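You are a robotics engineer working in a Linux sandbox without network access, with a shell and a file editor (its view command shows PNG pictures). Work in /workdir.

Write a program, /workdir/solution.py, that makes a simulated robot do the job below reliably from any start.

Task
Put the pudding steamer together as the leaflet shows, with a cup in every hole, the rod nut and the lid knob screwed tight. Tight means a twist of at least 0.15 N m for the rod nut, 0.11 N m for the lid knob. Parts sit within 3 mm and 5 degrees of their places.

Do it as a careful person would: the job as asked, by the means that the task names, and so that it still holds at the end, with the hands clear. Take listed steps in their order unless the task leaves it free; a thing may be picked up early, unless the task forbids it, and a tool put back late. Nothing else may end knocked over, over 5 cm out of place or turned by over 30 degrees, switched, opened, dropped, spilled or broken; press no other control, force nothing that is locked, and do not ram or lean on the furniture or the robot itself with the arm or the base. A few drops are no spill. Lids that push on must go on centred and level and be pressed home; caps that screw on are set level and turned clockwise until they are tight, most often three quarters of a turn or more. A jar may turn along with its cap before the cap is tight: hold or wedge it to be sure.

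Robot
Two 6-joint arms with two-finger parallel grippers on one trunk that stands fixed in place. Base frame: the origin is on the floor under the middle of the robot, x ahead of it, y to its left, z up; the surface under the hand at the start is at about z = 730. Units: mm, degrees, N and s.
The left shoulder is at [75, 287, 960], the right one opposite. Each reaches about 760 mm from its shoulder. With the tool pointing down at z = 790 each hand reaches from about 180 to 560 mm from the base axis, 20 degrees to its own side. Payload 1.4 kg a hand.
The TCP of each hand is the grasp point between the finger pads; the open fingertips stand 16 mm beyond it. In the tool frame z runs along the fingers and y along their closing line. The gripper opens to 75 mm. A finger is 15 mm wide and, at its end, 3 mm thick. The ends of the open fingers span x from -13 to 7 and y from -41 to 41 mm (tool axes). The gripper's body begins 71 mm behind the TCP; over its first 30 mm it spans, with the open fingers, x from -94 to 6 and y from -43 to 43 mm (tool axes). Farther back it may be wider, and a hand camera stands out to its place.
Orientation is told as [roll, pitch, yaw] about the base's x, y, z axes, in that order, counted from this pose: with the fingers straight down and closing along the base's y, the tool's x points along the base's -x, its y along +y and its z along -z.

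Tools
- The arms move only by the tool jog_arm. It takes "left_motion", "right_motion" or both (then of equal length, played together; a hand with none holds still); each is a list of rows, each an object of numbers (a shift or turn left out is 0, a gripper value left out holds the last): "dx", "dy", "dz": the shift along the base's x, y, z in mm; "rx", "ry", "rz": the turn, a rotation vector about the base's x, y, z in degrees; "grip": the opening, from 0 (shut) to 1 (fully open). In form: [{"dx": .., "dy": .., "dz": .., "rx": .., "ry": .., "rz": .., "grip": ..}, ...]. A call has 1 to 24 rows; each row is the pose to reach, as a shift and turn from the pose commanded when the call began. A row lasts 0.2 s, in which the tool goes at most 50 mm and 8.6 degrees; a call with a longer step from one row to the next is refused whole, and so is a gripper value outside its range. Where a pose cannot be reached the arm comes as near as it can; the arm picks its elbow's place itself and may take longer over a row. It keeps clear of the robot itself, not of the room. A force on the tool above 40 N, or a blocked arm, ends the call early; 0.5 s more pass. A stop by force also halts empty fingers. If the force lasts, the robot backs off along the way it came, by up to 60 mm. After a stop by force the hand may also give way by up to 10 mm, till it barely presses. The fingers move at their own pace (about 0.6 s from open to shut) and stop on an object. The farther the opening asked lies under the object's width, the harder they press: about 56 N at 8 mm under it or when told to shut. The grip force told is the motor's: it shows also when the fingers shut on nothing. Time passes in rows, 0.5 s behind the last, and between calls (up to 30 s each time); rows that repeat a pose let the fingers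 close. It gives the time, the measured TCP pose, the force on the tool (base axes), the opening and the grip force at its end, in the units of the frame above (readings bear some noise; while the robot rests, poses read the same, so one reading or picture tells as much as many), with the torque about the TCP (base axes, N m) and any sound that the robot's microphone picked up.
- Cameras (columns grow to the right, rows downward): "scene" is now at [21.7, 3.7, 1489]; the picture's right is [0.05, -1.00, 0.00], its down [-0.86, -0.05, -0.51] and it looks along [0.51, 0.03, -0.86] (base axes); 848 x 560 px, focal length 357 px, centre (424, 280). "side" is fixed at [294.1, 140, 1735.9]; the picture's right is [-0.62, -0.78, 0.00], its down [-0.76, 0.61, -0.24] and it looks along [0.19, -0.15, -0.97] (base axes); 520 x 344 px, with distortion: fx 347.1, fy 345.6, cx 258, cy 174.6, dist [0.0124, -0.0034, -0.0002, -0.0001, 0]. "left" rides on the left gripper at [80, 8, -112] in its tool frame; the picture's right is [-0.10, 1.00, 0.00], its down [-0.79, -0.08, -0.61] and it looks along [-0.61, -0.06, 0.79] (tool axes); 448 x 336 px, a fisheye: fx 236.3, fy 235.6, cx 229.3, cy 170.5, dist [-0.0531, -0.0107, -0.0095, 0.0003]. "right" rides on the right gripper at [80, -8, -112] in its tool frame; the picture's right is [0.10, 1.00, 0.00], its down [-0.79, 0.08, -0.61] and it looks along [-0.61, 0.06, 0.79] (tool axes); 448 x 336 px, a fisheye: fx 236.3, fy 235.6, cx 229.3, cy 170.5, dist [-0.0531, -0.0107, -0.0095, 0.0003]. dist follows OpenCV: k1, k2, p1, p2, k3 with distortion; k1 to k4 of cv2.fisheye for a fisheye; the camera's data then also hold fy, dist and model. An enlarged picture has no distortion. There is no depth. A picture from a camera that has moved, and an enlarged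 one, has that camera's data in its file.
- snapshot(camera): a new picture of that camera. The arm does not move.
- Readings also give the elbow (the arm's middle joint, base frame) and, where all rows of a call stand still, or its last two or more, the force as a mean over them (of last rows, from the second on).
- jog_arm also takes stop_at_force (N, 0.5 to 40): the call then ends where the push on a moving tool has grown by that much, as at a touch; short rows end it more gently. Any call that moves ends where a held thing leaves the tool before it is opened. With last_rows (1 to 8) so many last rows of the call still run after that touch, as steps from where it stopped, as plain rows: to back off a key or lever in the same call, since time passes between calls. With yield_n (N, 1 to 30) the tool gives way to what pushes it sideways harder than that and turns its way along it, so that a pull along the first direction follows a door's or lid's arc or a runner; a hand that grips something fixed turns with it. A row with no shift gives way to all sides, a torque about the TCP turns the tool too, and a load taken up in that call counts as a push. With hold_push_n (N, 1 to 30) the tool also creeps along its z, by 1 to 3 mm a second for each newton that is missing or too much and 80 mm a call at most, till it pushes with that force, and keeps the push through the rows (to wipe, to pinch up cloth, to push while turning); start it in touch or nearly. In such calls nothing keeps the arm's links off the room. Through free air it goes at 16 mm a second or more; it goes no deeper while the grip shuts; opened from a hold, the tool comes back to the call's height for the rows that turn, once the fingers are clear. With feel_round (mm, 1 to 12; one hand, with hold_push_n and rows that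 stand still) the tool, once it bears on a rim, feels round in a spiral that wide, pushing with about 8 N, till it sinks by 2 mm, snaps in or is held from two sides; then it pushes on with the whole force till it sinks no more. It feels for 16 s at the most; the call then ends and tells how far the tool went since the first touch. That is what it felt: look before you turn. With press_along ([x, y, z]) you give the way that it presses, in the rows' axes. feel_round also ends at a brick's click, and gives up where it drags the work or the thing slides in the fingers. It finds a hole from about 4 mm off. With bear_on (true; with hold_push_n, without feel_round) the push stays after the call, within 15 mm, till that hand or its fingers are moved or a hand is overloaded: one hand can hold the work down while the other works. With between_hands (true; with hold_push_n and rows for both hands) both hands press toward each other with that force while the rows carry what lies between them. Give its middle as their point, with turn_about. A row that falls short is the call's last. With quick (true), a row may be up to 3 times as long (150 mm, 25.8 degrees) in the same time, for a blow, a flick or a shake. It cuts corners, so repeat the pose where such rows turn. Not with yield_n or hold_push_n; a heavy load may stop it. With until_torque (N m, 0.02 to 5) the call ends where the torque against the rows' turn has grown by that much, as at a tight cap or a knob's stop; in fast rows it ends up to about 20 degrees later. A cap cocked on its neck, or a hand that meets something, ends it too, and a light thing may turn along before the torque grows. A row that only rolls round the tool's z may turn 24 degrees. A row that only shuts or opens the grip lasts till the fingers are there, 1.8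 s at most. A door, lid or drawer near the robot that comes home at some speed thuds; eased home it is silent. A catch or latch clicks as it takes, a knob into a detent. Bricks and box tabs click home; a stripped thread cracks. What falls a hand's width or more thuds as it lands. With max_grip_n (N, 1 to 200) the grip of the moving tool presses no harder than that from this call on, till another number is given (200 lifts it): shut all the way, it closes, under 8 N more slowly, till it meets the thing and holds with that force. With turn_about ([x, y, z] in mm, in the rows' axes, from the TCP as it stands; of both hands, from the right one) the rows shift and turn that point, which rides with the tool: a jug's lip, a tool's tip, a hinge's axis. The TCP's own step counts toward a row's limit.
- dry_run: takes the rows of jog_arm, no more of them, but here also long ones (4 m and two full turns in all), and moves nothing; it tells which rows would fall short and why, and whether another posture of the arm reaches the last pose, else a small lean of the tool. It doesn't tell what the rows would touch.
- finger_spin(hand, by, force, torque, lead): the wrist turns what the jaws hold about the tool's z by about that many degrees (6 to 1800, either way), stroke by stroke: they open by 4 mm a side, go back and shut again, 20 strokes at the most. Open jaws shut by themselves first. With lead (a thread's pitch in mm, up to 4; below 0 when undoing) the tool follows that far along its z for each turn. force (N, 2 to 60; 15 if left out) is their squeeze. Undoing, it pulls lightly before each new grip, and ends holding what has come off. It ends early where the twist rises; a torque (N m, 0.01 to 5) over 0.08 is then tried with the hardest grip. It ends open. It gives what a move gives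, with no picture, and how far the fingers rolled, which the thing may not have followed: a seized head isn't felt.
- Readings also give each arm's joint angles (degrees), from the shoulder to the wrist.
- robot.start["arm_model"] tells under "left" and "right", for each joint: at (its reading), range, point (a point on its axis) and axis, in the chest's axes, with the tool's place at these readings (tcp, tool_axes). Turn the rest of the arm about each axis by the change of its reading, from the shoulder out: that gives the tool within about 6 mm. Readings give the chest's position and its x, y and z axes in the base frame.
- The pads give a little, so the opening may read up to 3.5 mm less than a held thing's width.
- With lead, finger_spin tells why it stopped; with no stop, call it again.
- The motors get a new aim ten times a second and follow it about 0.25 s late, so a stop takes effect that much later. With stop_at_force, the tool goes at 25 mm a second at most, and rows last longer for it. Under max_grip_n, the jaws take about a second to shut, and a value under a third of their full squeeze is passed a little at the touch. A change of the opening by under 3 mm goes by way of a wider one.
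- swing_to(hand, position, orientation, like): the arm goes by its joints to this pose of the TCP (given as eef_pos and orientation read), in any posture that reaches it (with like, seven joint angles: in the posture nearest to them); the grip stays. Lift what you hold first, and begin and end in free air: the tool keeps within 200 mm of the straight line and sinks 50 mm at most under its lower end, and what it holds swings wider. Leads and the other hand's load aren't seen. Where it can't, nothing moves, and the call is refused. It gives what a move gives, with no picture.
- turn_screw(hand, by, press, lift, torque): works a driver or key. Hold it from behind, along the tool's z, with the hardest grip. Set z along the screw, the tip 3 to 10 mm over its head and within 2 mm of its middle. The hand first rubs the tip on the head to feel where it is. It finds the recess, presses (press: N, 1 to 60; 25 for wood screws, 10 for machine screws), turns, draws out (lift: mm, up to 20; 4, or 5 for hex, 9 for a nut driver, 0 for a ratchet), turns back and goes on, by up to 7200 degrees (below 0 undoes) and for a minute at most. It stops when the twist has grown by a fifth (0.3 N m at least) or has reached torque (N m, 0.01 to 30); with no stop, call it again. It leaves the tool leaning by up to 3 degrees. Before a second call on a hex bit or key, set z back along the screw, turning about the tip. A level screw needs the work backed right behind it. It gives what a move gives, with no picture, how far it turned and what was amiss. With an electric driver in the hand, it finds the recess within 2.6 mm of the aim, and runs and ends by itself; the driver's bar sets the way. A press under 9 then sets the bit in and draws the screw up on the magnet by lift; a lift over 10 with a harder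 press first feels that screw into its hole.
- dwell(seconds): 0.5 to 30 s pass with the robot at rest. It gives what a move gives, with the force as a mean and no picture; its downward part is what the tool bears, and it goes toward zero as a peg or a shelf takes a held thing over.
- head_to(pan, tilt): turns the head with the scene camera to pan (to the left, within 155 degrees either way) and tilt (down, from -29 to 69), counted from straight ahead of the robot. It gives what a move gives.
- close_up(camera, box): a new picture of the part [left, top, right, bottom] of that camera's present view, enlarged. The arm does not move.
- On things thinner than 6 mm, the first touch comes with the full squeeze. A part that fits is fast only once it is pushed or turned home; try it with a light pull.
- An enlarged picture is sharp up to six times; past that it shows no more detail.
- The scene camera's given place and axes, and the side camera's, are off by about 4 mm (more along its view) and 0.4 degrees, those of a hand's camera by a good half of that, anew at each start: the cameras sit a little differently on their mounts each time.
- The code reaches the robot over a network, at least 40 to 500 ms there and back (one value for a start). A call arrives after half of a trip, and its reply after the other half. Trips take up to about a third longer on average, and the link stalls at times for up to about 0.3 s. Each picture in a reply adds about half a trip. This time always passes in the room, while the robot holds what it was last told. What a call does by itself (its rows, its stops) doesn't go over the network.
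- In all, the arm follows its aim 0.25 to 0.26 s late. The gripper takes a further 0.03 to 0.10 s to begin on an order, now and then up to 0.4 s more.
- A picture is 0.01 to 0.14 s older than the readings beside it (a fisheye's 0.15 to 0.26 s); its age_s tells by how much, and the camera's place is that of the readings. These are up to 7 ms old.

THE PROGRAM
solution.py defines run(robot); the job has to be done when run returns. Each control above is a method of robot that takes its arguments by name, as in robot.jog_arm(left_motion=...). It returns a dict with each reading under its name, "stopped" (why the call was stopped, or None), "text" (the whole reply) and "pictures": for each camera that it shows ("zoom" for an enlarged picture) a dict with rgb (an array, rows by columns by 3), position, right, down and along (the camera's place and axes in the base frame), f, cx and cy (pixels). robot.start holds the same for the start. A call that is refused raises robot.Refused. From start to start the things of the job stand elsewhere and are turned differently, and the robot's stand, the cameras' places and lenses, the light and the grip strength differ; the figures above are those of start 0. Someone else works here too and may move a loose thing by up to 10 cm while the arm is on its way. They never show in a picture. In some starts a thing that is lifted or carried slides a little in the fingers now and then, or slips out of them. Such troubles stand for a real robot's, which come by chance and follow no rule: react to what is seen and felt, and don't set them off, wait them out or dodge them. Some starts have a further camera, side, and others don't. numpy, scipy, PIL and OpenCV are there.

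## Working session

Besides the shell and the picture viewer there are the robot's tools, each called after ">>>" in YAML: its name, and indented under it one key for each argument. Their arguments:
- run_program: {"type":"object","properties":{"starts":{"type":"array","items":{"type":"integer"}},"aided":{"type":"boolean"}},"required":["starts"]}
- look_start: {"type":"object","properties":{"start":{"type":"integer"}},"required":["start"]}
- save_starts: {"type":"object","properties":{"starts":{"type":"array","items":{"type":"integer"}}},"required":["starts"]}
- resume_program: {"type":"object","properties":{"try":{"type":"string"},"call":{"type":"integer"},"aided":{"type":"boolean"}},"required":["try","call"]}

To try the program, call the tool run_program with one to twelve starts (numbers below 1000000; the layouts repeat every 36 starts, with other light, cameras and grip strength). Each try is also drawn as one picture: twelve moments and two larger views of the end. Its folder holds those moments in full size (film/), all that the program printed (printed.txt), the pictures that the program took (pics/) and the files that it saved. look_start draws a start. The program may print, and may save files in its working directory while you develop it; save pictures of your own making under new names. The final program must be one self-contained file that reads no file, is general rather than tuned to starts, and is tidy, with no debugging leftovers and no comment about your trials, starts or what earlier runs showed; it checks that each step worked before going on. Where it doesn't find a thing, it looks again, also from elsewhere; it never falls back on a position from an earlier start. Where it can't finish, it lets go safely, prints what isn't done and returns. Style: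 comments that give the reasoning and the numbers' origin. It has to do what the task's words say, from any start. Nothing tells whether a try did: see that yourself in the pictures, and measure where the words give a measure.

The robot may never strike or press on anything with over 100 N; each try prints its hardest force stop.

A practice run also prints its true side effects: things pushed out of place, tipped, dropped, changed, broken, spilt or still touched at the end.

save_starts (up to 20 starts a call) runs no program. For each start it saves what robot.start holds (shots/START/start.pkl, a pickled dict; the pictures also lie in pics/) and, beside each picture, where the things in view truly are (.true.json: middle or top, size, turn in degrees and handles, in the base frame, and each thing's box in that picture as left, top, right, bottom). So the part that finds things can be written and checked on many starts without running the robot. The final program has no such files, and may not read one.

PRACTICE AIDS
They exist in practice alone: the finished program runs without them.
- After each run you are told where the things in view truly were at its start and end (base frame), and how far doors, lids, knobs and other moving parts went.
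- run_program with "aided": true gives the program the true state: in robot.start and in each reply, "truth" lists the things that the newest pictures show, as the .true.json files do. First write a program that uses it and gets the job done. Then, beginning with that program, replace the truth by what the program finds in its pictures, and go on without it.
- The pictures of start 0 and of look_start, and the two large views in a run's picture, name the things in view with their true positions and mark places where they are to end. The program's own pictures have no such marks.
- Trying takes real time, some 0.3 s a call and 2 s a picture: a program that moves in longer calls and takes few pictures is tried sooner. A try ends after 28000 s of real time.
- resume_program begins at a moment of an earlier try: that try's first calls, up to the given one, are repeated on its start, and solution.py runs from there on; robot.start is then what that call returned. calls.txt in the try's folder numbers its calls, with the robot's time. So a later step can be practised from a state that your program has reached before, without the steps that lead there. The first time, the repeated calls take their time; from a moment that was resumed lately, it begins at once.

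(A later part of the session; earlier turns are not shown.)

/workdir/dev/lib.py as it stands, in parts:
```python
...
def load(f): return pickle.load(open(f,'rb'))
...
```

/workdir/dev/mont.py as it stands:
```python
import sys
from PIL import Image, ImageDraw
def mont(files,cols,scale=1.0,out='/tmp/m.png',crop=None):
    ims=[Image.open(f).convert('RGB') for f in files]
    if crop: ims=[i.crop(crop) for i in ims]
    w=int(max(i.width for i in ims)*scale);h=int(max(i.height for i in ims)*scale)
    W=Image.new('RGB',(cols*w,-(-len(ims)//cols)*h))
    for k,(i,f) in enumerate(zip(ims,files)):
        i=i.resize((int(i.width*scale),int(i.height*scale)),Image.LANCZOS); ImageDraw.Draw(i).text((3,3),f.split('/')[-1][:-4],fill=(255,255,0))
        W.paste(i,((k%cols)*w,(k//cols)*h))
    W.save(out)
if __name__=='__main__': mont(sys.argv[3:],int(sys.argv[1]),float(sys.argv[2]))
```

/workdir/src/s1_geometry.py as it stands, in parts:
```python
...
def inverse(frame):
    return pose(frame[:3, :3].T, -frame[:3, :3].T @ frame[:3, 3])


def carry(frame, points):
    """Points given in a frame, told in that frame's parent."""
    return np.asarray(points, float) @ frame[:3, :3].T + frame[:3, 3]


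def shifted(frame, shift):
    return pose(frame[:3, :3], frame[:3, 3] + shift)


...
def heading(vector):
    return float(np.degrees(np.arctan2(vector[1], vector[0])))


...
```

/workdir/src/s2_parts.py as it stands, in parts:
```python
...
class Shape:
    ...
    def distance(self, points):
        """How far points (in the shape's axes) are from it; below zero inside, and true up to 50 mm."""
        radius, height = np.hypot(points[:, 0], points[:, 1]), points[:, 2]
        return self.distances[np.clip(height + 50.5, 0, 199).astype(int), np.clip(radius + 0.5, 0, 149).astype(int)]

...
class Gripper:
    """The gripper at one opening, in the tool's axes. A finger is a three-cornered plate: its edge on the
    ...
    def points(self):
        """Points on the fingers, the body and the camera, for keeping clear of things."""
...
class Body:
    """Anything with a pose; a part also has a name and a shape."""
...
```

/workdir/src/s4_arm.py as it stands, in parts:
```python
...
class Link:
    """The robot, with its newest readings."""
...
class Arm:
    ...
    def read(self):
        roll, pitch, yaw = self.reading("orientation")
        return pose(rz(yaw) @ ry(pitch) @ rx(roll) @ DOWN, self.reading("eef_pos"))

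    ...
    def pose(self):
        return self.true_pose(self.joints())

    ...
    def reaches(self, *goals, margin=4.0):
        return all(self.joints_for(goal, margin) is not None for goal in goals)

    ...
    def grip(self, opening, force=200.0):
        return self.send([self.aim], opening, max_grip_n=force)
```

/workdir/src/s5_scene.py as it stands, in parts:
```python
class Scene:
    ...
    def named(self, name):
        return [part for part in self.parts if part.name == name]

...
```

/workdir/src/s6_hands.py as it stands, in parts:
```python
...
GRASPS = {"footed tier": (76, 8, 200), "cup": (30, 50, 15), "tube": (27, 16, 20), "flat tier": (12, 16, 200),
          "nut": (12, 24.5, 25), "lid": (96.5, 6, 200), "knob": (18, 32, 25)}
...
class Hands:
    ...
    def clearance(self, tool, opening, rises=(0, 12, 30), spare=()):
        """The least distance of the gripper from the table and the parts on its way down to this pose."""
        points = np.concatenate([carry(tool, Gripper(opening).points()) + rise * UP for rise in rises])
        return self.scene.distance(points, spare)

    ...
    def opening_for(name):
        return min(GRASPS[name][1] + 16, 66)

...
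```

```bash
cd /workdir && cat src/s5_scene.py src/s6_hands.py
```

```text
class Scene:
    def __init__(self, link):
        self.link, self.board, self.parts, self.lifted = link, None, [], []

    def resting(self):
        return [self.board] + [part for part in self.parts if part not in self.lifted]

    def lift(self, part):
        self.lifted.append(part)

    def named(self, name):
        return [part for part in self.parts if part.name == name]

    def ground(self, points):
        """The height of what lies under these points: the board, the table, or nothing in front of it."""
        local = carry(inverse(self.board.pose), points)
        on_board = (abs(local[..., :2]) < BOARD_HALF + 1).all(-1)
        return np.where(on_board, TABLE + BOARD_THICKNESS, np.where(local[..., 0] < -BOARD_HALF[0] - 70, 0, TABLE))

    def distance(self, points, spare=()):
        least = (points[:, 2] - self.ground(points)).min() + 2
        for part in self.resting()[1:]:
            if part not in spare:
                least = min(least, part.shape.distance(carry(inverse(part.pose), points)).min() + 0.0)
        return least

    def highest(self, start, end, reach):
        """The top of the highest thing within reach of the way from start to end."""
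        way = np.linspace(start[:2], end[:2], 20)
        return max([TABLE + 60] + [part.middle()[2] + part.shape.height / 2 for part in self.resting()[1:]
                                   if np.linalg.norm(way - part.middle()[:2], axis=1).min() < reach + part.shape.radius])


# ======================================================================================
# Picking parts up and putting them down, with a look before each touch and one after it.
# ======================================================================================

PINCH = np.array([1.0, 0.0, 9.0])  # the middle of the pads' ends, in the tool's axes; they reach 8 mm deeper

# Where each part is pinched: the height on its axis, its width there, and the squeeze in N. The fingertips
# stay 1 to 2 mm above the plate under the flat tier's hub, the dome under the lid's stud, and the plate
# round a cup that sits in its hole.
GRASPS = {"footed tier": (76, 8, 200), "cup": (30, 50, 15), "tube": (27, 16, 20), "flat tier": (12, 16, 200),
          "nut": (12, 24.5, 25), "lid": (96.5, 6, 200), "knob": (18, 32, 25)}
TRAVEL_HEIGHT = TABLE + 175  # the TCP is then over 40 mm above the rod and the lid's stud


class Hands:
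    def __init__(self, link, scene):
        self.link, self.scene = link, scene
        self.arms = [Arm(link, name) for name in ("left", "right")]

    # ---- looking ----

    def pictures(self, arm, focus=None):
        """A picture of the hand's camera and, if points are given, an enlarged one that holds them."""
        pictures = [Picture(self.link.snapshot(arm.name))]
        if focus is not None:
            pixels = pictures[0].project(carry(inverse(arm.pose() @ arm.mount), focus))
            pixels = pixels[pictures[0].inside(pixels, -40)]
            if len(pixels):
                half = np.clip(np.ptp(pixels, axis=0).max() / 2 + 12, 38, 130)
                middle = np.clip((pixels.min(0) + pixels.max(0)) / 2, half, [447 - half, 335 - half])
                pictures.append(Picture(self.link.close_up(arm.name, np.r_[middle - half, middle + half])))
        return pictures

    def find_fingers(self, arm):
        """Measure where the camera sits from the fingers' outline: its given place is off by 2 to 4 mm."""
        tips = carry(arm.pose(), [[5, -50, 16], [5, 50, 16], [5, 0, -25]])
        camera, fingers = Body(arm.mount), Body(np.eye(4), shape=Gripper(arm.opening()))
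        fit = Fit(self.pictures(arm, tips), camera, [fingers], [Freedom([camera], [3, 3, 3, 0.25, 0.25, 0.25])])
        fit.search().refine()
        self.note("fingers", fit, arm)
        if fit.support(fingers) > 0.5:
            arm.mount = fit.pose_of(camera)
        return fit.support(fingers) > 0.5

    def locate(self, arm, pictures, group=(), spread=2.0):
        """Fit the camera to all known parts; those of the group may have slid together. Returns the fit."""
        tool, before, slopes = arm.expect()
        camera = Body(tool @ arm.mount)
        screens = [Body(tool, shape=Gripper(arm.opening()))]
        if arm.held:
            screens.append(Body(tool @ arm.held.pose, arm.held.name))
        parts = self.scene.resting()
        root = np.linalg.cholesky(before)
        freedoms = [Freedom([camera] + screens, root, tool[:3, 3])]
        freedoms += [Freedom([part], part.doubt, part.middle()) for part in parts]
        if group:
            freedoms.append(Freedom(list(group), [spread, spread, 0, 0, 0, spread / 2]))
        fit = Fit(pictures, camera, parts, freedoms, screens).search().refine()
        self.note("locate", fit, arm)
        if sum(fit.count(part) for part in parts if fit.support(part) > 0.5) >= 40:
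            arm.learn(slopes, before, root @ fit.state[:6], root @ fit.spread[:6, :6] @ root.T)
            for part, frame in [(part, fit.pose_of(part)) for part in group]:
                part.pose = frame
        return fit

    def inspect_held(self, arm, pictures, doubt=(2, 0.7, 2, 1.5, 3, 1.5)):
        """Fit the pose of the held part in the tool's axes. Returns how well it was seen."""
        freedom = Freedom([arm.held], doubt, PINCH)
        fit = Fit(pictures, Body(arm.mount), [arm.held], [freedom], [Body(np.eye(4), shape=Gripper(arm.opening()))])
        fit.search().refine()
        self.note("held", fit, arm)
        if fit.support(arm.held) > 0.4:
            arm.held.pose = fit.pose_of(arm.held)
        return fit.support(arm.held)

    def note(self, what, fit, arm):
        pass

    # ---- planning ----

    def clearance(self, tool, opening, rises=(0, 12, 30), spare=()):
        """The least distance of the gripper from the table and the parts on its way down to this pose."""
        points = np.concatenate([carry(tool, Gripper(opening).points()) + rise * UP for rise in rises])
        return self.scene.distance(points, spare)

    @staticmethod
    def grasp(frame, name, yaw, pitch):
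        """The tool's pose on a part; yaw and pitch are those it will have once the part stands upright."""
        axes = swing(UP, frame[:3, 2]) @ tool_axes(yaw, pitch)
        return pose(axes, carry(frame, GRASPS[name][0] * UP) - axes @ PINCH)

    @staticmethod
    def opening_for(name):
        return min(GRASPS[name][1] + 16, 66)

    def deliveries(self, arm, name, hold, place, rise, yaws=None):
        """Poses of a part, upright at the place, that the arm can bring it to; each with its cost."""
        found = []
        outward = heading(place - arm.shoulder)
        tool_yaw = heading(inverse(hold)[:3, 1]) - 90  # of the tool, when the part's own yaw is zero
        for yaw in outward - tool_yaw + np.arange(-90, 91, 15) if yaws is None else yaws:
            seat = pose(rz(yaw), place)
            tool, aside = seat @ inverse(hold), abs(wrap(yaw + tool_yaw - outward))
            if aside < 100 and arm.reaches(tool, shifted(tool, (rise + 15) * UP)):
                room = self.clearance(tool, self.opening_for(name) - 4)
                if room > 0:
                    found.append((aside / 30 + 2 * max(0, 5 - room), yaw))
        return sorted(found)

    def plan(self, part, place, rise, yaws=None, pitches=range(10, 46, 5), arms=None):
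        """The best arm and grasp to take a part to a place: (cost, arm, yaw, pitch), or None."""
        options = []
        for arm, pitch, aside in itertools.product(arms or self.arms, pitches, range(-90, 91, 15)):
            yaw = heading(part.place() - arm.shoulder) + aside
            cost = abs(pitch - 12) / 8 + abs(aside) / 30 + length((part.place() - arm.shoulder)[:2]) / 200
            options.append((cost, arm, yaw, pitch))
        best = None
        for cost, arm, yaw, pitch in sorted(options, key=lambda option: option[0]):
            if best and cost > best[0]:
                break
            tool = self.grasp(part.pose, part.name, yaw, pitch)
            if not arm.reaches(tool, shifted(tool, 45 * UP), margin=3):
                continue
            room = self.clearance(tool, self.opening_for(part.name), spare=[part])
            ends = self.deliveries(arm, part.name, inverse(tool) @ part.pose, place, rise, yaws) if room > 0 else []
            if ends:
                cost += 2 * max(0, 5 - room) + ends[0][0]
                if not best or cost < best[0]:
                    best = (cost, arm, yaw, pitch)
        return best

    # ---- moving ----

    def lifted(self, arm, tool, height):
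        """The pose raised to this height, and drawn in toward the shoulder if it is out of reach there."""
        inward = unit((arm.shoulder - tool[:3, 3]) * [1, 1, 0])
        for draw in range(0, 120, 10):
            raised = shifted(tool, max(0, height - tool[2, 3]) * UP + draw * inward)
            if arm.reaches(raised, margin=1):
                return raised
        return tool

    def travel(self, arm, goal, grip=None):
        """Go up, across and down to the goal, so that the hand and what it holds pass over everything."""
        start = arm.pose()
        hang = GRASPS[arm.held.name][0] + 15 if arm.held else 25
        height = max(self.scene.highest(start[:3, 3], goal[:3, 3], arm.held.shape.radius + 60 if arm.held else 110) + hang + 20,
                     min(start[2, 3], goal[2, 3]))
        first, last = self.lifted(arm, start, height), self.lifted(arm, goal, height)
        rising = arm.postures(arm.straight(start, first))
        falling = arm.postures(arm.straight(goal, last))[::-1]
        across = []
        for share in np.linspace(0, 1, 9)[1:-1]:
            joints = rising[-1] + share * (falling[0] - rising[-1])
            raised = arm.joints_for(self.lifted(arm, arm.true_pose(joints), height))
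            across.append(joints if raised is None else raised)
        return arm.follow(rising + across + falling + arm.postures([goal]), 30.0 if arm.held else 45.0, grip)

    def park(self, arm):
        """To the arm's own side, clear of the board and of the head's view."""
        goal = pose(DOWN, [230, 430 * arm.side, 1000])
        if length(arm.pose()[:3, 3] - goal[:3, 3]) > 30:
            self.travel(arm, goal)

    def make_way(self, arm):
        for other in self.arms:
            if other is not arm:
                self.park(other)

    # ---- picking and placing ----

    def pick(self, part, arm, yaw, pitch):
        height, width, squeeze = GRASPS[part.name]
        opening = self.opening_for(part.name)
        above = max(part.shape.height - height, 0) + 16  # the fingertips are then 8 mm over the part
        outline = carry(part.pose, part.shape.edges[::3, PLACE])
        self.make_way(arm)
        self.travel(arm, shifted(self.grasp(part.pose, part.name, yaw, pitch), (above + 12) * UP), opening)
        fit = self.locate(arm, self.pictures(arm, outline), [part])
        if fit.support(part) < 0.4:
            raise Trouble(f"the {part.name} is not where it was seen")
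        tool = self.grasp(part.pose, part.name, yaw, pitch)
        arm.land(shifted(tool, above * UP), point=PINCH)
        arm.slide(tool, 8.0)
        self.locate(arm, self.pictures(arm, outline), [part], 1.0)
        tool = self.grasp(part.pose, part.name, yaw, pitch)
        self.log("at grasp", step_between(tool, arm.pose()))
        arm.grip(0, squeeze)
        self.log("gripped", arm.opening(), arm.reading("gripper_force"), step_between(tool, arm.pose()))
        if abs(arm.opening() - width) > 4.5:
            raise Trouble(f"the fingers closed to {arm.opening():.0f} mm on the {part.name}")
        hold = inverse(arm.pose()) @ part.pose
        arm.held = Body(shifted(hold, [0, -carry(hold, height * UP)[1], 0]), part.name)  # the fingers centre it
        self.scene.lift(part)
        arm.slide(shifted(tool, 35 * UP), 8.0)
        before = arm.held.pose
        seen = self.inspect_held(arm, self.pictures(arm, carry(arm.pose() @ arm.held.pose, part.shape.edges[::3, PLACE])))
        self.log("lifted", arm.opening(), seen, step_between(before, arm.held.pose), "sag", step_between(shifted(tool, 35 * UP), arm.pose()))

    def log(self, *words):
        pass
```

```bash
cd /workdir && cat solution.py dev/lib.py dev/aid.py
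```

```text
import sys; sys.path.insert(0,'/workdir/dev')
from aid import *
def put(H,S,arm,part,place_fn,group,hover,entry,yaws=None,tol=1.0,press=6):
    ends=H.deliveries(arm,part.name,arm.held.pose,place_fn(),hover,yaws); yaw=ends[0][1]; log(H,'deliver',part.name,yaw,ends[0][0])
    goal=lambda h: pose(rz(yaw),place_fn()+h*UP)@inverse(arm.held.pose)
    focus=lambda h: np.r_[carry(pose(rz(yaw),place_fn()+h*UP),part.shape.edges[::3,PLACE]),carry(pose(rz(yaw),place_fn()+(entry-10)*UP),part.shape.edges[::3,PLACE]),[place_fn()+entry*UP]]
    H.travel(arm,goal(hover+12)); arm.land(goal(hover),3,2)
    for h in (hover,entry+4):
        if h!=hover: log(H,'land',arm.land(goal(h),tol,5,arm.held.place()),arm.sag)
        pics=H.pictures(arm,focus(h)); b=arm.held.pose; H.inspect_held(arm,pics); log(H,'held moved',step_between(b,arm.held.pose)); b=group[-1].pose; H.locate(arm,pics,group); log(H,'stack moved',step_between(b,group[-1].pose),'off',step_between(pose(rz(yaw),place_fn()+h*UP),arm.pose()@arm.held.pose))
    log(H,'land',arm.land(goal(entry+4),tol,5,arm.held.place()))
    arm.follow(arm.come_down(goal(entry+4))+arm.postures(arm.straight(goal(entry+4),goal(-press))),6.)
    log(H,'down',step_between(pose(rz(yaw),place_fn()),arm.pose()@arm.held.pose),np.array(arm.reading('force')))
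    pics=H.pictures(arm,focus(0)); H.inspect_held(arm,pics); H.locate(arm,pics,group); log(H,'seen down',step_between(pose(rz(yaw),place_fn()),arm.pose()@arm.held.pose),truth(part.name))
    part.pose=arm.pose()@arm.held.pose; return yaw
def release(H,S,arm,part,group):
    arm.grip(H.opening_for(part.name)-4); arm.held=None; S.lifted.remove(part); arm.slide(shifted(arm.pose(),40*UP),8.)
    part.pose=pose(rz(heading(part.pose[:3,0])),part.place()); part.doubt=np.array([1.5,1.5,1.5,1,1,2]); b=part.pose
    H.locate(arm,H.pictures(arm,carry(part.pose,part.shape.edges[::3,PLACE])),group+[part],1.); log(H,'released',step_between(b,part.pose),part.place()-group[0].place(),truth(part.name,'pan')); part.doubt=KNOWN
def head(H,S,name):
    for a in H.arms: H.park(a)
    p=Picture(H.link.snapshot('scene')); u,v=p.project(carry(inverse(p.pose),S.named('pan')[0].place(55))); d=H.link.close_up('scene',[u-70,v-46,u+70,v+46]); pickle.dump(dict(d,truth=STATE['truth']),open(f'head_{name}.pkl','wb')); Image.fromarray(d['rgb']).save(f'head_{name}.png')
def run(robot):
    L,S,H=aided_start(robot)
    pan,foot,tube,flat,nut,lid,knob=(S.named(n)[0] for n in ('pan','footed tier','tube','flat tier','nut','lid','knob')); cups=sorted(S.named('cup'),key=lambda c:c.place()[1]); stack=[pan]
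    def step(part,fn,hover,entry,yaws=None,**k):
        c,arm,yaw,pitch=H.plan(part,fn(),hover,yaws); log(H,'=====',part.name,c,arm.name,yaw,pitch)
        H.pick(part,arm,yaw,pitch); put(H,S,arm,part,fn,stack,hover,entry,yaws,**k); release(H,S,arm,part,stack); stack.append(part)
    step(foot,lambda:pan.place(2),55,20); head(H,S,'foot')
    for h in sorted(HOLES,key=lambda h:-carry(foot.pose,[*h,0])[0]): step(cups.pop(0),lambda:carry(foot.pose,[*h,25.7-19.5]),45,20,tol=2)
    head(H,S,'cups')
    step(tube,lambda:foot.place(25.7),85,68); head(H,S,'tube')
    step(flat,lambda:foot.place(65.7),50,28,heading(foot.pose[:3,0])+np.array([0,120,240])); head(H,S,'flat')
    for h in sorted(HOLES,key=lambda h:-carry(flat.pose,[*h,0])[0]): step(cups.pop(0),lambda:carry(flat.pose,[*h,2.2-19.5]),55,20,tol=2)
    head(H,S,'cups2')
    pickle.dump((S.parts,S.board,[{k:v for k,v in a.__dict__.items() if k!='link'} for a in H.arms],CALLS[0]),open('state.pkl','wb'))
# loads the sections of the solution into this namespace
import glob as _g, pickle, time, sys, os
for _f in sorted(_g.glob('/workdir/src/s[0-9]*.py')):
    exec(compile(open(_f).read(),_f,'exec'))
np.set_printoptions(precision=2,suppress=True,linewidth=170)
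from PIL import Image
NAMES={'steamer pan':'pan','footed tier':'footed tier','spacer tube':'tube','flat tier':'flat tier','pudding cup':'cup','domed lid':'lid','rod nut':'nut','lid knob':'knob','steamer board':'board'}
def load(f): return pickle.load(open(f,'rb'))
def truth_parts(truth):
    out=[]
    for t in truth:
        n=NAMES.get(t['name'])
        if not n: continue
        c=np.array(t['centre'],float); z=t['foot_top_z'][0]
        if n=='board': b=Body(pose(rz(t['yaw']+90),[c[0],c[1],742]),n)
        else: b=Body(pose(rz(t['yaw']+(90 if 'tier' in n else 0)),[c[0],c[1],z]),n)
        b.tilt=t['tilt']; b.centre=c; out.append(b)
    return out
def overlay(fit,k=0,sc=1.0,crop=None,r=1.0):
    v=fit.views[k]; im=cv2.resize(v['picture'].rgb,None,fx=sc,fy=sc,interpolation=cv2.INTER_CUBIC)
    met=v.get('met',np.ones(len(v['pixels']),bool))
    for (u,w),m in zip(v['pixels'],met):
        cv2.circle(im,(int((u+.5)*sc*16-8),int((w+.5)*sc*16-8)),int(16*r),(0,255,0) if m else (255,0,0),-1,cv2.LINE_AA,4)
    if crop is not None:
        u,w=((v['pixels'].min(0)+v['pixels'].max(0))/2*sc).astype(int); im=np.array(Image.fromarray(im).crop((u-crop//2,w-crop//2,u+crop//2,w+crop//2)))
    return im
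def sheet(ims,cols,out='/tmp/m.png',labels=None):
    w=max(i.shape[1] for i in ims);h=max(i.shape[0] for i in ims); W=np.zeros((h*(-(-len(ims)//cols)),w*cols,3),np.uint8)
    for k,i in enumerate(ims):
        W[k//cols*h:k//cols*h+i.shape[0],k%cols*w:k%cols*w+i.shape[1]]=i
        if labels: cv2.putText(W,str(labels[k]),(k%cols*w+3,k//cols*h+13),cv2.FONT_HERSHEY_SIMPLEX,.45,(255,255,0),1,cv2.LINE_AA)
    Image.fromarray(W).save(out)
def section(pic,cam,frame,rmax,z0,z1,sc=10):
    """resample a picture on the axial plane of a part that faces the camera"""
    loc=carry(inverse(frame),cam[:3,3]); e=toward(heading(loc)+90)
    r,z=np.meshgrid(np.arange(-rmax,rmax,1/sc),np.arange(z1,z0,-1/sc))
    im=sample(pic.rgb,pic.project(carry(inverse(cam)@frame,r[...,None]*e+z[...,None]*UP)))
    return im
from lib import *
import lib
def fmt(w):
    if isinstance(w,np.ndarray): return '['+' '.join('%.1f'%x for x in w.ravel())+']'
    if isinstance(w,(float,np.floating)): return '%.2f'%w
    return str(w)
LOG=open('log.txt','w'); N=[0]; CALLS=[0]; STATE={}
def log(self,*words): LOG.write(f'{CALLS[0]:4d} '+' '.join(map(fmt,words))+'\n'); LOG.flush()
def note(self,what,fit,arm=None):
    N[0]+=1; name=f'{N[0]:03d}_{what}'
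    log(self,name,arm.name if arm else '',*(['cam',step_between(fit.camera.pose,fit.pose_of(fit.camera))] if what!='held' else []),*[f'{(p.name or "g")[:4]}:{fit.count(p)}:{fit.support(p):.2f}' for p in fit.parts if fit.count(p)>8])
    ims=[overlay(fit,k,448/v['picture'].height,r=.9) for k,v in enumerate(fit.views)]
    if ims: Image.fromarray(np.hstack(ims)).save(name+'.jpg',quality=88)
    pickle.dump(dict(what=what,pics=[p.raw for p in fit.pictures],cam=fit.camera.pose,camfit=fit.pose_of(fit.camera),parts=[(p.name,p.pose,fit.pose_of(p),p.doubt) for p in fit.parts],screens=[(p.name,p.pose,getattr(p.shape,'half',0)) for p in fit.screens],
        freedoms=[([([fit.camera]+fit.parts+fit.screens).index(b) for b in f.bodies if b in [fit.camera]+fit.parts+fit.screens],f.basis,f.pivot) for f in fit.freedoms],truth=STATE.get('truth')),open(name+'.pkl','wb'))
Hands.log=log; Hands.note=note
_pi=Picture.__init__
def pi(self,d): _pi(self,d); self.raw=d
Picture.__init__=pi
_call=Link.call
def call(self,control,**k):
    r=_call(self,control,**k); CALLS[0]+=1
    if r.get('truth'): STATE['truth']=r['truth']; STATE.setdefault('all',{}).update({t['name']:t for t in r['truth']})
    if r.get('stopped') or 'sound' in r.get('text','').lower() or 'hear' in r.get('text','').lower(): log(None,'!!',control,r.get('stopped'),[l for l in r['text'].split('\n') if 'sound' in l.lower() or 'hear' in l.lower()])
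    return r
Link.call=call
def truth(*names): return [(t['name'],t['centre'],t['yaw'],t['tilt'],t['foot_top_z']) for t in STATE['truth'] if NAMES.get(t['name']) in names]
def aided_start(robot):
    L=Link(robot); S=Scene(L); S.board=Body(pose(place=[515,-20,742]),'board'); H=Hands(L,S)
    for a in H.arms: H.park(a)
    L.call('head_to',pan=0,tilt=55); L.snapshot('scene'); ps=truth_parts(STATE['truth'])
    S.parts=[p for p in ps if p.name!='board']; pan=S.named('pan')[0]
    bs=[p for p in ps if p.name=='board']; S.board=bs[0] if bs else Body(pose(place=pan.place()-[75,0,0]),'board')
    for a in H.arms:
        H.make_way(a); H.find_fingers(a); c=S.board.place()
        for d,yaw,pitch in (([-120,150,170],0,5),([-60,40,160],-25,25),([-120,60,130],35,20)):
            P=c+np.array(d)*[1,a.side,1]; H.travel(a,pose(tool_axes(heading(P-a.shoulder)+yaw*a.side,pitch),P)); H.locate(a,H.pictures(a))
    return L,S,H
```

>>> run_program:
  starts: [10]
  aided: true

```text
start 10: the program crashed; ended at 108 s after 68 calls; force stops 0; side effects: pudding cup is still touched; picture: runs/011_start10/film.png
truly, at the start (base frame, mm): steamer pan middle [490.0, -120.0, 765.0], turned -90.0 degrees; footed tier middle [323.0, -110.0, 788.0], turned -90.0 degrees; spacer tube middle [322.0, -235.0, 762.0], turned 59.0 degrees; flat tier middle [490.0, -342.0, 750.0], turned -90.0 degrees; pudding cup middle [282.0, 163.0, 758.0], turned 90.0 degrees; pudding cup middle [282.0, 82.0, 758.0], turned 90.0 degrees; pudding cup middle [282.0, 1.0, 758.0], turned 90.0 degrees; pudding cup middle [344.0, 159.0, 758.0], turned -85.0 degrees; pudding cup middle [373.0, 90.0, 758.0], turned -179.0 degrees; pudding cup middle [363.0, 1.0, 758.0], turned 90.0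 degrees; domed lid middle [501.0, 83.0, 791.0], turned -97.0 degrees; rod nut middle [217.0, -326.0, 742.0], turned 79.0 degrees; lid knob middle [225.0, -219.0, 744.0], turned -11.0 degrees; steamer board middle [415.0, -120.0, 741.0], turned -90.0 degrees; green t-shirt middle [386.0, 340.0, 760.0], its own corners (two of the hem, then the upper outer ends) [[407.0, 385.0, 736.0], [373.0, 333.0, 761.0], [475.0, 429.0, 736.0], [303.0, 370.0, 735.0]], the middle of its top edge [483.0, 260.0, 737.0], 20% lying open; folded maroon t-shirt middle [435.0, -573.0, 761.0], turned -89.0 degrees
truly, at the end (base frame, mm): steamer pan middle [490.0, -120.0, 765.0], turned -90.0 degrees; footed tier middle [490.0, -120.0, 791.0], turned -104.0 degrees; spacer tube middle [322.0, -235.0, 762.0], turned 59.0 degrees; flat tier middle [490.0, -342.0, 750.0], turned -90.0 degrees; pudding cup middle [282.0, 163.0, 758.0], turned 90.0 degrees; pudding cup middle [282.0, 82.0, 758.0], turned 90.0 degrees; pudding cup middle [281.0, -1.0, 787.0], turned 90.0 degrees; pudding cup middle [344.0, 159.0, 758.0], turned -85.0 degrees; pudding cup middle [373.0, 90.0, 758.0], turned -179.0 degrees; pudding cup middle [363.0, 1.0, 758.0], turned 90.0 degrees; domed lid middle [501.0, 83.0, 791.0], turned -97.0 degrees; rod nut middle [217.0, -326.0, 742.0], turned 79.0 degrees; lid knob middle [225.0, -219.0, 744.0], turned -11.0 degrees; steamer board middle [415.0, -120.0, 741.0], turned -90.0 degrees; green t-shirt middle [386.0, 340.0, 760.0], its own corners (two of the hem, then the upper outer ends) [[407.0, 385.0, 736.0], [373.0, 333.0, 761.0], [475.0, 429.0, 736.0], [303.0, 370.0, 735.0]], the middle of its top edge [483.0, 260.0, 737.0], 20% lying open; wash tray middle [512.0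, 340.0, 755.0], turned -90.0 degrees
Traceback (most recent call last):
  File "solution.py", line 30, in run
    for h in sorted(HOLES,key=lambda h:-carry(foot.pose,[*h,0])[0]): step(cups.pop(0),lambda:carry(foot.pose,[*h,25.7-19.5]),45,20,tol=2)
                                                                     ~~~~^^^^^^^^^^^^^^^^^^^^^^^^^^^^^^^^^^^^^^^^^^^^^^^^^^^^^^^^^^^^^^^^
  File "solution.py", line 28, in step
    H.pick(part,arm,yaw,pitch); put(H,S,arm,part,fn,stack,hover,entry,yaws,**k); release(H,S,arm,part,stack); stack.append(part)
                                ~~~^^^^^^^^^^^^^^^^^^^^^^^^^^^^^^^^^^^^^^^^^^^^
  File "solution.py", line 4, in put
    ends=H.deliveries(arm,part.name,arm.held.pose,place_fn(),hover,yaws); yaw=ends[0][1]; log(H,'deliver',part.name,yaw,ends[0][0])
                                                                              ~~~~^^^
IndexError: list index out of range
```

```bash
cd /workdir/runs/011_start10 && cat log.txt | cut -c1-260; ls
```

```text
   6 001_fingers left cam [-1.4 -3.5 2.2 0.3 0.0 -0.1] g:193:0.75
   8 002_locate left cam [12.0 8.3 2.6 1.0 0.5 -5.7] boar:37:1.00 pan:25:1.00 foot:253:0.74 cup:42:1.00 cup:69:0.81 cup:47:0.85 cup:72:0.78 cup:78:0.67 lid:120:0.57 nut:34:0.32 knob:77:0.58
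  10 003_locate left cam [3.1 -1.3 1.9 0.8 0.1 0.2] boar:46:0.98 pan:76:0.88 foot:324:0.87 tube:89:0.52 flat:256:0.56 lid:20:0.75 nut:73:0.18 knob:97:0.49
  12 004_locate left cam [1.6 -0.3 1.1 0.2 0.3 -0.1] boar:53:0.98 pan:61:0.92 foot:329:0.88 tube:88:0.61 flat:39:0.69 cup:34:0.85 cup:66:0.83 cup:35:0.49 cup:92:0.49 cup:88:0.58 lid:96:0.75 nut:72:0.24 knob:101:0.54
  15 005_fingers right cam [1.4 -0.3 -1.5 -0.1 -0.1 0.1] g:197:0.86
  17 006_locate right cam [-0.9 2.5 3.7 -3.0 -1.0 1.7] boar:75:1.00 pan:22:0.73 foot:320:0.91 tube:88:0.53 flat:155:0.92 cup:60:0.42 cup:94:0.50 cup:94:0.59 cup:97:0.52 cup:97:0.62 cup:94:0.68 lid:67:0.76 nut:17:1.00 knob:84:0.62
  19 007_locate right cam [-0.1 0.1 -0.7 -0.1 -0.2 -0.2] boar:40:0.95 pan:73:0.99 foot:330:0.88 flat:90:1.00 cup:85:0.48 cup:88:0.49 cup:92:0.72 cup:95:0.57 cup:64:0.59 cup:88:0.58 lid:81:0.77
  21 008_locate right cam [-1.4 1.3 -0.2 0.0 -0.4 0.1] boar:62:0.97 pan:56:0.82 foot:326:0.94 tube:89:0.65 flat:138:0.88 cup:46:0.57 cup:91:0.77 cup:52:0.37 cup:96:0.59 cup:94:0.54 lid:119:0.79 nut:50:0.50 knob:26:0.46
  21 ===== footed tier 1.87 right 35.83 10
  24 009_locate right cam [1.2 0.6 1.1 -0.1 0.1 -0.2] boar:47:0.98 pan:64:0.83 foot:676:0.93 tube:78:0.63 flat:213:0.85 cup:89:0.52 cup:92:0.66 cup:143:0.72 cup:97:0.56 cup:94:0.57 cup:126:0.58 lid:11:0.55
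  28 010_locate right cam [-0.7 0.7 0.6 0.1 -0.0 0.2] boar:43:0.98 pan:45:0.87 foot:602:0.93 tube:89:0.62 flat:106:0.99 cup:84:0.42 cup:110:0.66 cup:161:0.74 cup:80:0.46 cup:68:0.56 cup:80:0.59 lid:9:0.80
  28 at grasp [-1.9 1.1 0.5 0.3 0.1 0.2]
  29 gripped 6.90 55.10 [-1.6 1.6 0.6 0.3 -0.1 0.2]
  32 011_held right foot:538:0.90
  32 lifted 6.90 0.90 [-0.0 -0.0 -0.7 0.2 0.2 0.2] sag [-2.6 -1.3 -7.5 -0.4 0.8 0.2]
  32 deliver footed tier -13.70 0.00
  37 012_held right foot:538:0.89
  37 held moved [0.1 0.2 -0.1 -0.1 0.3 0.1]
  37 013_locate right cam [-1.8 -0.7 -1.3 0.2 -0.3 0.2] boar:31:0.90 pan:100:0.95 flat:103:1.00 cup:63:0.65 cup:93:0.54 cup:85:0.74 lid:172:0.81
  37 stack moved [-0.4 0.3 0.1 -0.0 -0.0 0.0] off [-1.4 -1.0 -2.5 0.1 0.4 0.2]
  42 land 0.76 [-1.8 -0.6 -1.5 -0.1 0.2 -0.0]
  44 014_held right foot:538:0.94
  44 held moved [-0.0 -0.0 0.1 -0.1 -0.1 0.0]
  44 015_locate right cam [0.2 -0.3 0.5 0.1 0.0 0.1] boar:31:0.97 pan:138:0.93 flat:91:1.00 cup:34:0.68 cup:93:0.60 cup:86:0.72 lid:160:0.81
  44 stack moved [0.0 0.2 0.2 0.1 -0.1 0.0] off [-0.2 -0.8 -1.4 0.2 0.2 0.3]
  45 land 0.66
  46 down [-0.4 0.6 0.7 -0.0 -0.1 0.2] [-0.3 0.4 2.6]
  48 016_held right foot:538:0.90
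  48 017_locate right cam [0.1 -0.1 0.1 -0.0 0.0 -0.1] boar:26:0.96 pan:136:0.99 flat:80:1.00 cup:80:0.61 cup:71:0.68 lid:139:0.74
  48 seen down [-0.0 -0.0 0.6 -0.2 -0.2 -0.1] [('footed tier', [490.0, -120.0, 792.0], -104.0, 0, [745.0, 838.0])]
  52 018_locate right cam [0.1 -1.0 -0.5 0.0 -0.1 -0.1] boar:24:0.96 pan:142:0.99 foot:656:0.85 flat:97:1.00 cup:41:0.68 cup:93:0.62 cup:86:0.71 lid:144:0.85
  52 released [0.2 0.0 -0.0 -0.2 -0.4 0.0] [0.1 -0.1 2.4] [('steamer pan', [490.0, -120.0, 765.0], -90.0, 0, [742.0, 788.0]), ('footed tier', [490.0, -120.0, 791.0], -104.0, 0, [745.0, 838.0])]
  55 ===== cup 7.62 right 53.58 10
  58 019_locate right cam [-0.6 1.5 0.6 -0.1 0.0 -0.1] boar:21:0.95 pan:40:0.93 foot:151:0.87 cup:64:0.48 cup:152:0.86 cup:67:0.36 cup:92:0.58 cup:50:0.74 lid:44:0.82
  64 020_locate right cam [0.4 -1.1 0.1 -0.1 -0.1 -0.0] boar:15:1.00 pan:35:0.83 foot:99:0.74 cup:57:0.60 cup:168:0.79 cup:39:0.46 cup:35:0.46 lid:21:1.00
  64 at grasp [1.1 -1.2 0.1 -0.4 0.0 0.1]
  65 gripped 47.90 16.60 [0.0 -1.9 -2.0 -0.2 0.5 0.2]
  68 021_held right cup:144:0.79
  68 lifted 47.90 0.79 [1.3 -0.2 -1.3 0.3 0.1 -0.0] sag [-1.2 -2.9 -7.2 -0.7 0.9 0.2]
001_fingers.jpg
001_fingers.pkl
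002_locate.jpg
002_locate.pkl
003_locate.jpg
003_locate.pkl
004_locate.jpg
004_locate.pkl
005_fingers.jpg
005_fingers.pkl
006_locate.jpg
006_locate.pkl
007_locate.jpg
007_locate.pkl
008_locate.jpg
008_locate.pkl
009_locate.jpg
009_locate.pkl
010_locate.jpg
010_locate.pkl
011_held.jpg
011_held.pkl
012_held.jpg
012_held.pkl
013_locate.jpg
013_locate.pkl
014_held.jpg
014_held.pkl
015_locate.jpg
015_locate.pkl
016_held.jpg
016_held.pkl
017_locate.jpg
017_locate.pkl
018_locate.jpg
018_locate.pkl
019_locate.jpg
019_locate.pkl
020_locate.jpg
020_locate.pkl
021_held.jpg
021_held.pkl
calls.txt
film
film.png
head_foot.pkl
head_foot.png
log.txt
pics
printed.txt
solution.py
```

```bash
cd /workdir/runs/011_start10 && rm -f /tmp/m*.png; python3 ../../dev/mont.py 2 0.9 010_locate.jpg 015_locate.jpg 019_locate.jpg 020_locate.jpg 021_held.jpg head_foot.png; cat calls.txt | cut -c1-150 | sed -n 20,70p
```

```text
20 35.7 s jog_arm
21 35.8 s snapshot
22 39.0 s jog_arm
23 39.2 s snapshot
24 39.4 s close_up
25 41.4 s jog_arm
26 43.5 s jog_arm
27 43.6 s snapshot
28 43.9 s close_up
29 45.2 s jog_arm
30 47.3 s jog_arm
31 47.4 s snapshot
32 47.7 s close_up
33 52.5 s jog_arm
34 54.4 s jog_arm
35 56.3 s jog_arm
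36 56.4 s snapshot
37 56.7 s close_up
38 59.2 s jog_arm
39 61.5 s jog_arm
40 63.9 s jog_arm
41 66.6 s jog_arm
42 69.1 s jog_arm
43 69.2 s snapshot
44 69.5 s close_up
45 72.2 s jog_arm
46 75.9 s jog_arm
47 76.1 s snapshot
48 76.3 s close_up
49 77.6 s jog_arm
50 80.1 s jog_arm
51 80.2 s snapshot
52 80.5 s close_up
53 85.4 s jog_arm
54 85.6 s snapshot
55 85.8 s close_up
56 94.3 s jog_arm
57 94.5 s snapshot
58 94.7 s close_up
59 96.7 s jog_arm
60 98.6 s jog_arm
61 100.4 s jog_arm
62 102.1 s jog_arm
63 102.3 s snapshot
64 102.5 s close_up
65 105.0 s jog_arm
66 107.1 s jog_arm
67 107.2 s snapshot
68 107.5 s close_up
```

View /tmp/m.png

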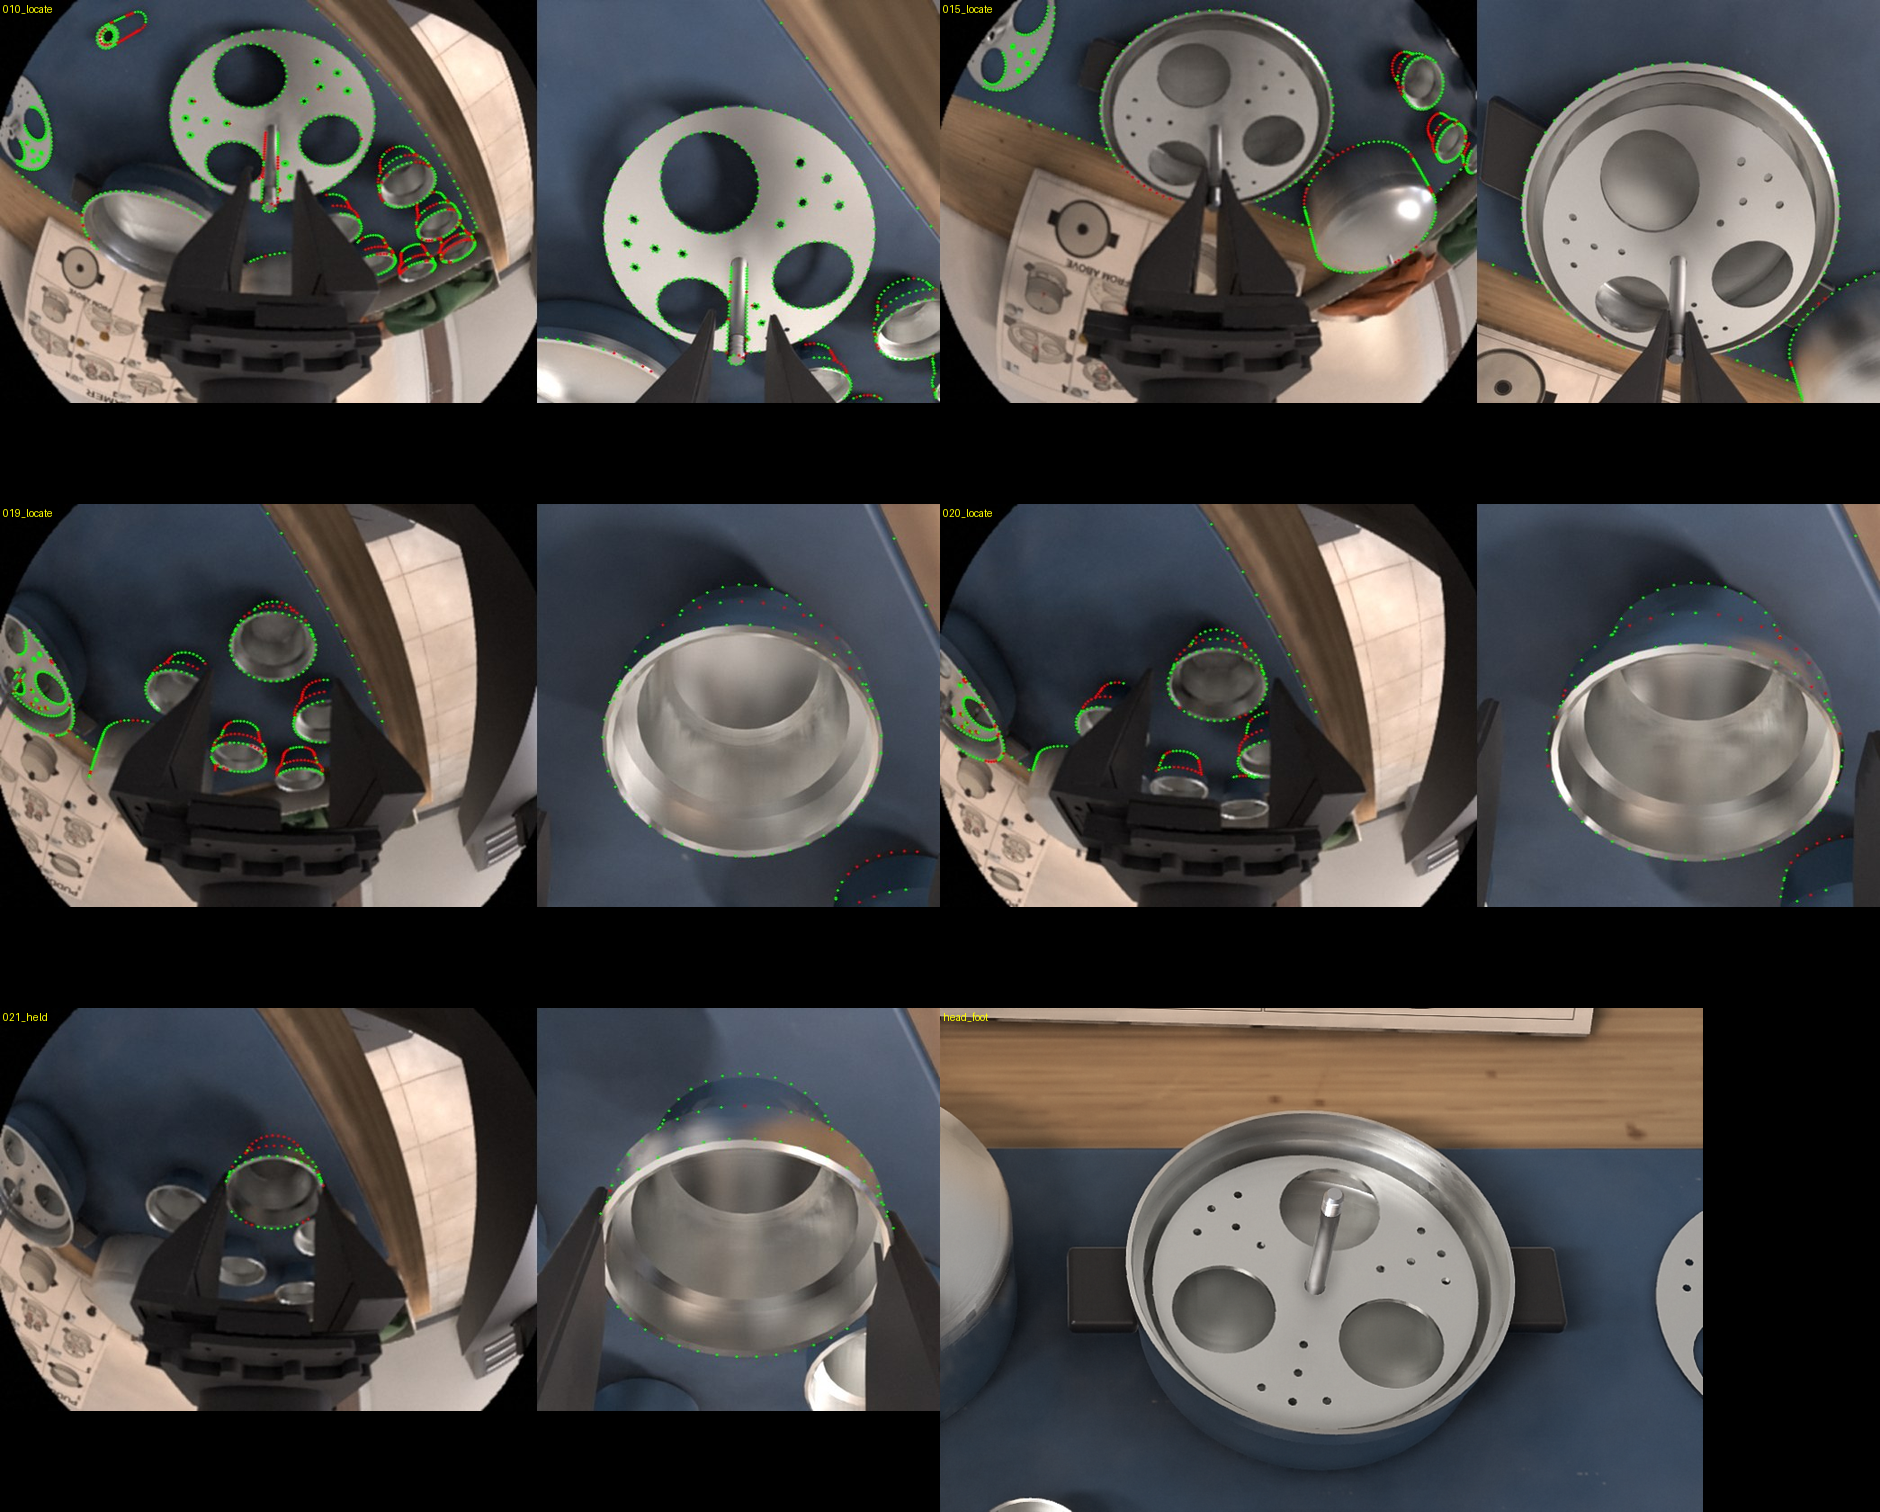

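```bash
cd /workdir/dev && ls ../shots | tr '\n' ' '; cat > off.py <<'EOF'
from lib import *
class FakeRobot:
    class Refused(Exception): pass
    def __init__(s,k): s.start=load(f'/workdir/shots/{k}/start.pkl')
def offline(k=0):
    L=Link(FakeRobot(k)); S=Scene(L); H=Hands(L,S); return L,S,H
EOF
cat > t8.py <<'EOF'
from off import *
L,S,H=offline(10)
d=load('../runs/011_start10/020_locate.pkl'); h=load('../runs/011_start10/021_held.pkl')
ps=[Body(f,n) for n,f,_,_ in d['parts']]; S.board=ps[0]; S.parts=ps[1:]
foot=S.named('footed tier')[0]; hold=h['parts'][0][2]; arm=H.arms[1]
print(hold)
for hh in HOLES:
  place=carry(foot.pose,[*hh,6.2]); print(place)
  outward=heading(place-arm.shoulder); ty=heading(inverse(hold)[:3,1])-90
  for a in range(-90,91,15):
    tool=pose(rz(outward-ty+a),place)@inverse(hold)
    pts=np.concatenate([carry(tool,Gripper(62).points())+r*UP for r in (0,12,30)])
    print(a,arm.reaches(tool),arm.reaches(shifted(tool,60*UP)),[(p.name,round(float(p.shape.distance(carry(inverse(p.pose),pts)).min()),1)) for p in S.parts if p.name in('pan','footed tier','lid')])
EOF
python3 t8.py
```

```text
0 1 10 11 12 13 14 15 16 17 18 19 2 3 4 5 6 7 8 9 [[-0.79  0.58 -0.17  5.39]
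 [ 0.59  0.81  0.01 -0.34]
 [ 0.14 -0.09 -0.99 35.48]
 [ 0.    0.    0.    1.  ]]
[ 529.49 -129.07  751.48]
-90 True True [('pan', -3.6), ('footed tier', -2.0), ('lid', 64.9)]
-75 True True [('pan', -3.0), ('footed tier', -2.0), ('lid', 70.9)]
-60 True True [('pan', 1.0), ('footed tier', -2.0), ('lid', 74.0)]
-45 True True [('pan', 4.4), ('footed tier', -2.0), ('lid', 74.0)]
-30 True True [('pan', 5.0), ('footed tier', -2.0), ('lid', 74.0)]
-15 True True [('pan', 3.0), ('footed tier', -2.0), ('lid', 74.0)]
0 True True [('pan', -2.0), ('footed tier', -2.0), ('lid', 74.0)]
15 True True [('pan', -4.2), ('footed tier', -2.0), ('lid', 74.0)]
30 True True [('pan', -4.4), ('footed tier', -1.0), ('lid', 70.8)]
45 True True [('pan', -4.4), ('footed tier', -4.0), ('lid', 69.2)]
60 True True [('pan', -4.2), ('footed tier', -1.0), ('lid', 74.0)]
75 True True [('pan', -4.0), ('footed tier', -1.0), ('lid', 74.0)]
90 True True [('pan', -4.0), ('footed tier', -2.0), ('lid', 74.0)]
[478.19 -79.96 751.  ]
-90 True True [('pan', 9.0), ('footed tier', -2.0), ('lid', 55.5)]
-75 True True [('pan', 4.0), ('footed tier', -2.0), ('lid', 50.5)]
-60 True True [('pan', -1.0), ('footed tier', -2.0), ('lid', 46.1)]
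-45 True True [('pan', -3.0), ('footed tier', -2.0), ('lid', 45.3)]
-30 True True [('pan', -4.0), ('footed tier', -2.0), ('lid', 48.9)]
-15 True True [('pan', -4.2), ('footed tier', -2.0), ('lid', 40.3)]
0 True True [('pan', -5.0), ('footed tier', -4.0), ('lid', 35.8)]
15 True True [('pan', -4.4), ('footed tier', -2.0), ('lid', 34.4)]
30 True True [('pan', -4.2), ('footed tier', -2.0), ('lid', 38.0)]
45 True True [('pan', -2.0), ('footed tier', -2.0), ('lid', 44.8)]
60 True True [('pan', 3.0), ('footed tier', -2.0), ('lid', 46.2)]
75 True True [('pan', 5.8), ('footed tier', -2.0), ('lid', 38.6)]
90 True True [('pan', 2.8), ('footed tier', -2.0), ('lid', 33.6)]
[ 461.31 -148.94  751.11]
-90 True True [('pan', -4.4), ('footed tier', -1.0), ('lid', 74.0)]
-75 True True [('pan', -4.4), ('footed tier', -4.0), ('lid', 74.0)]
-60 True True [('pan', -4.4), ('footed tier', -1.0), ('lid', 74.0)]
-45 True True [('pan', -4.2), ('footed tier', -2.0), ('lid', 74.0)]
-30 True True [('pan', -4.0), ('footed tier', -2.0), ('lid', 74.0)]
-15 True True [('pan', -1.0), ('footed tier', -2.0), ('lid', 74.0)]
0 True True [('pan', 5.0), ('footed tier', -2.0), ('lid', 74.0)]
15 True True [('pan', 9.4), ('footed tier', -2.0), ('lid', 74.0)]
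30 True True [('pan', 11.6), ('footed tier', -2.0), ('lid', 74.0)]
45 True True [('pan', 7.0), ('footed tier', -2.0), ('lid', 74.0)]
60 True True [('pan', 2.0), ('footed tier', -2.0), ('lid', 74.0)]
75 True True [('pan', -3.0), ('footed tier', -5.0), ('lid', 74.0)]
90 True True [('pan', -3.2), ('footed tier', -4.0), ('lid', 74.0)]
```

```bash
cd /workdir && python3 - <<'EOF'
import re
s=open('src/s6_hands.py').read()
s=s.replace('"cup": (30, 50, 15)','"cup": (31, 50, 15)')
s=s.replace("room = self.clearance(tool, self.opening_for(name) - 4)","room = self.clearance(tool, GRASPS[name][1] + 6, (5, 15, 30))")
open('src/s6_hands.py','w').write(s)
s=open('solution.py').read()
s=s.replace("arm.grip(H.opening_for(part.name)-4)","arm.grip(GRASPS[part.name][1]+6)")
open('solution.py','w').write(s)
EOF
```

```text
(no output)
```

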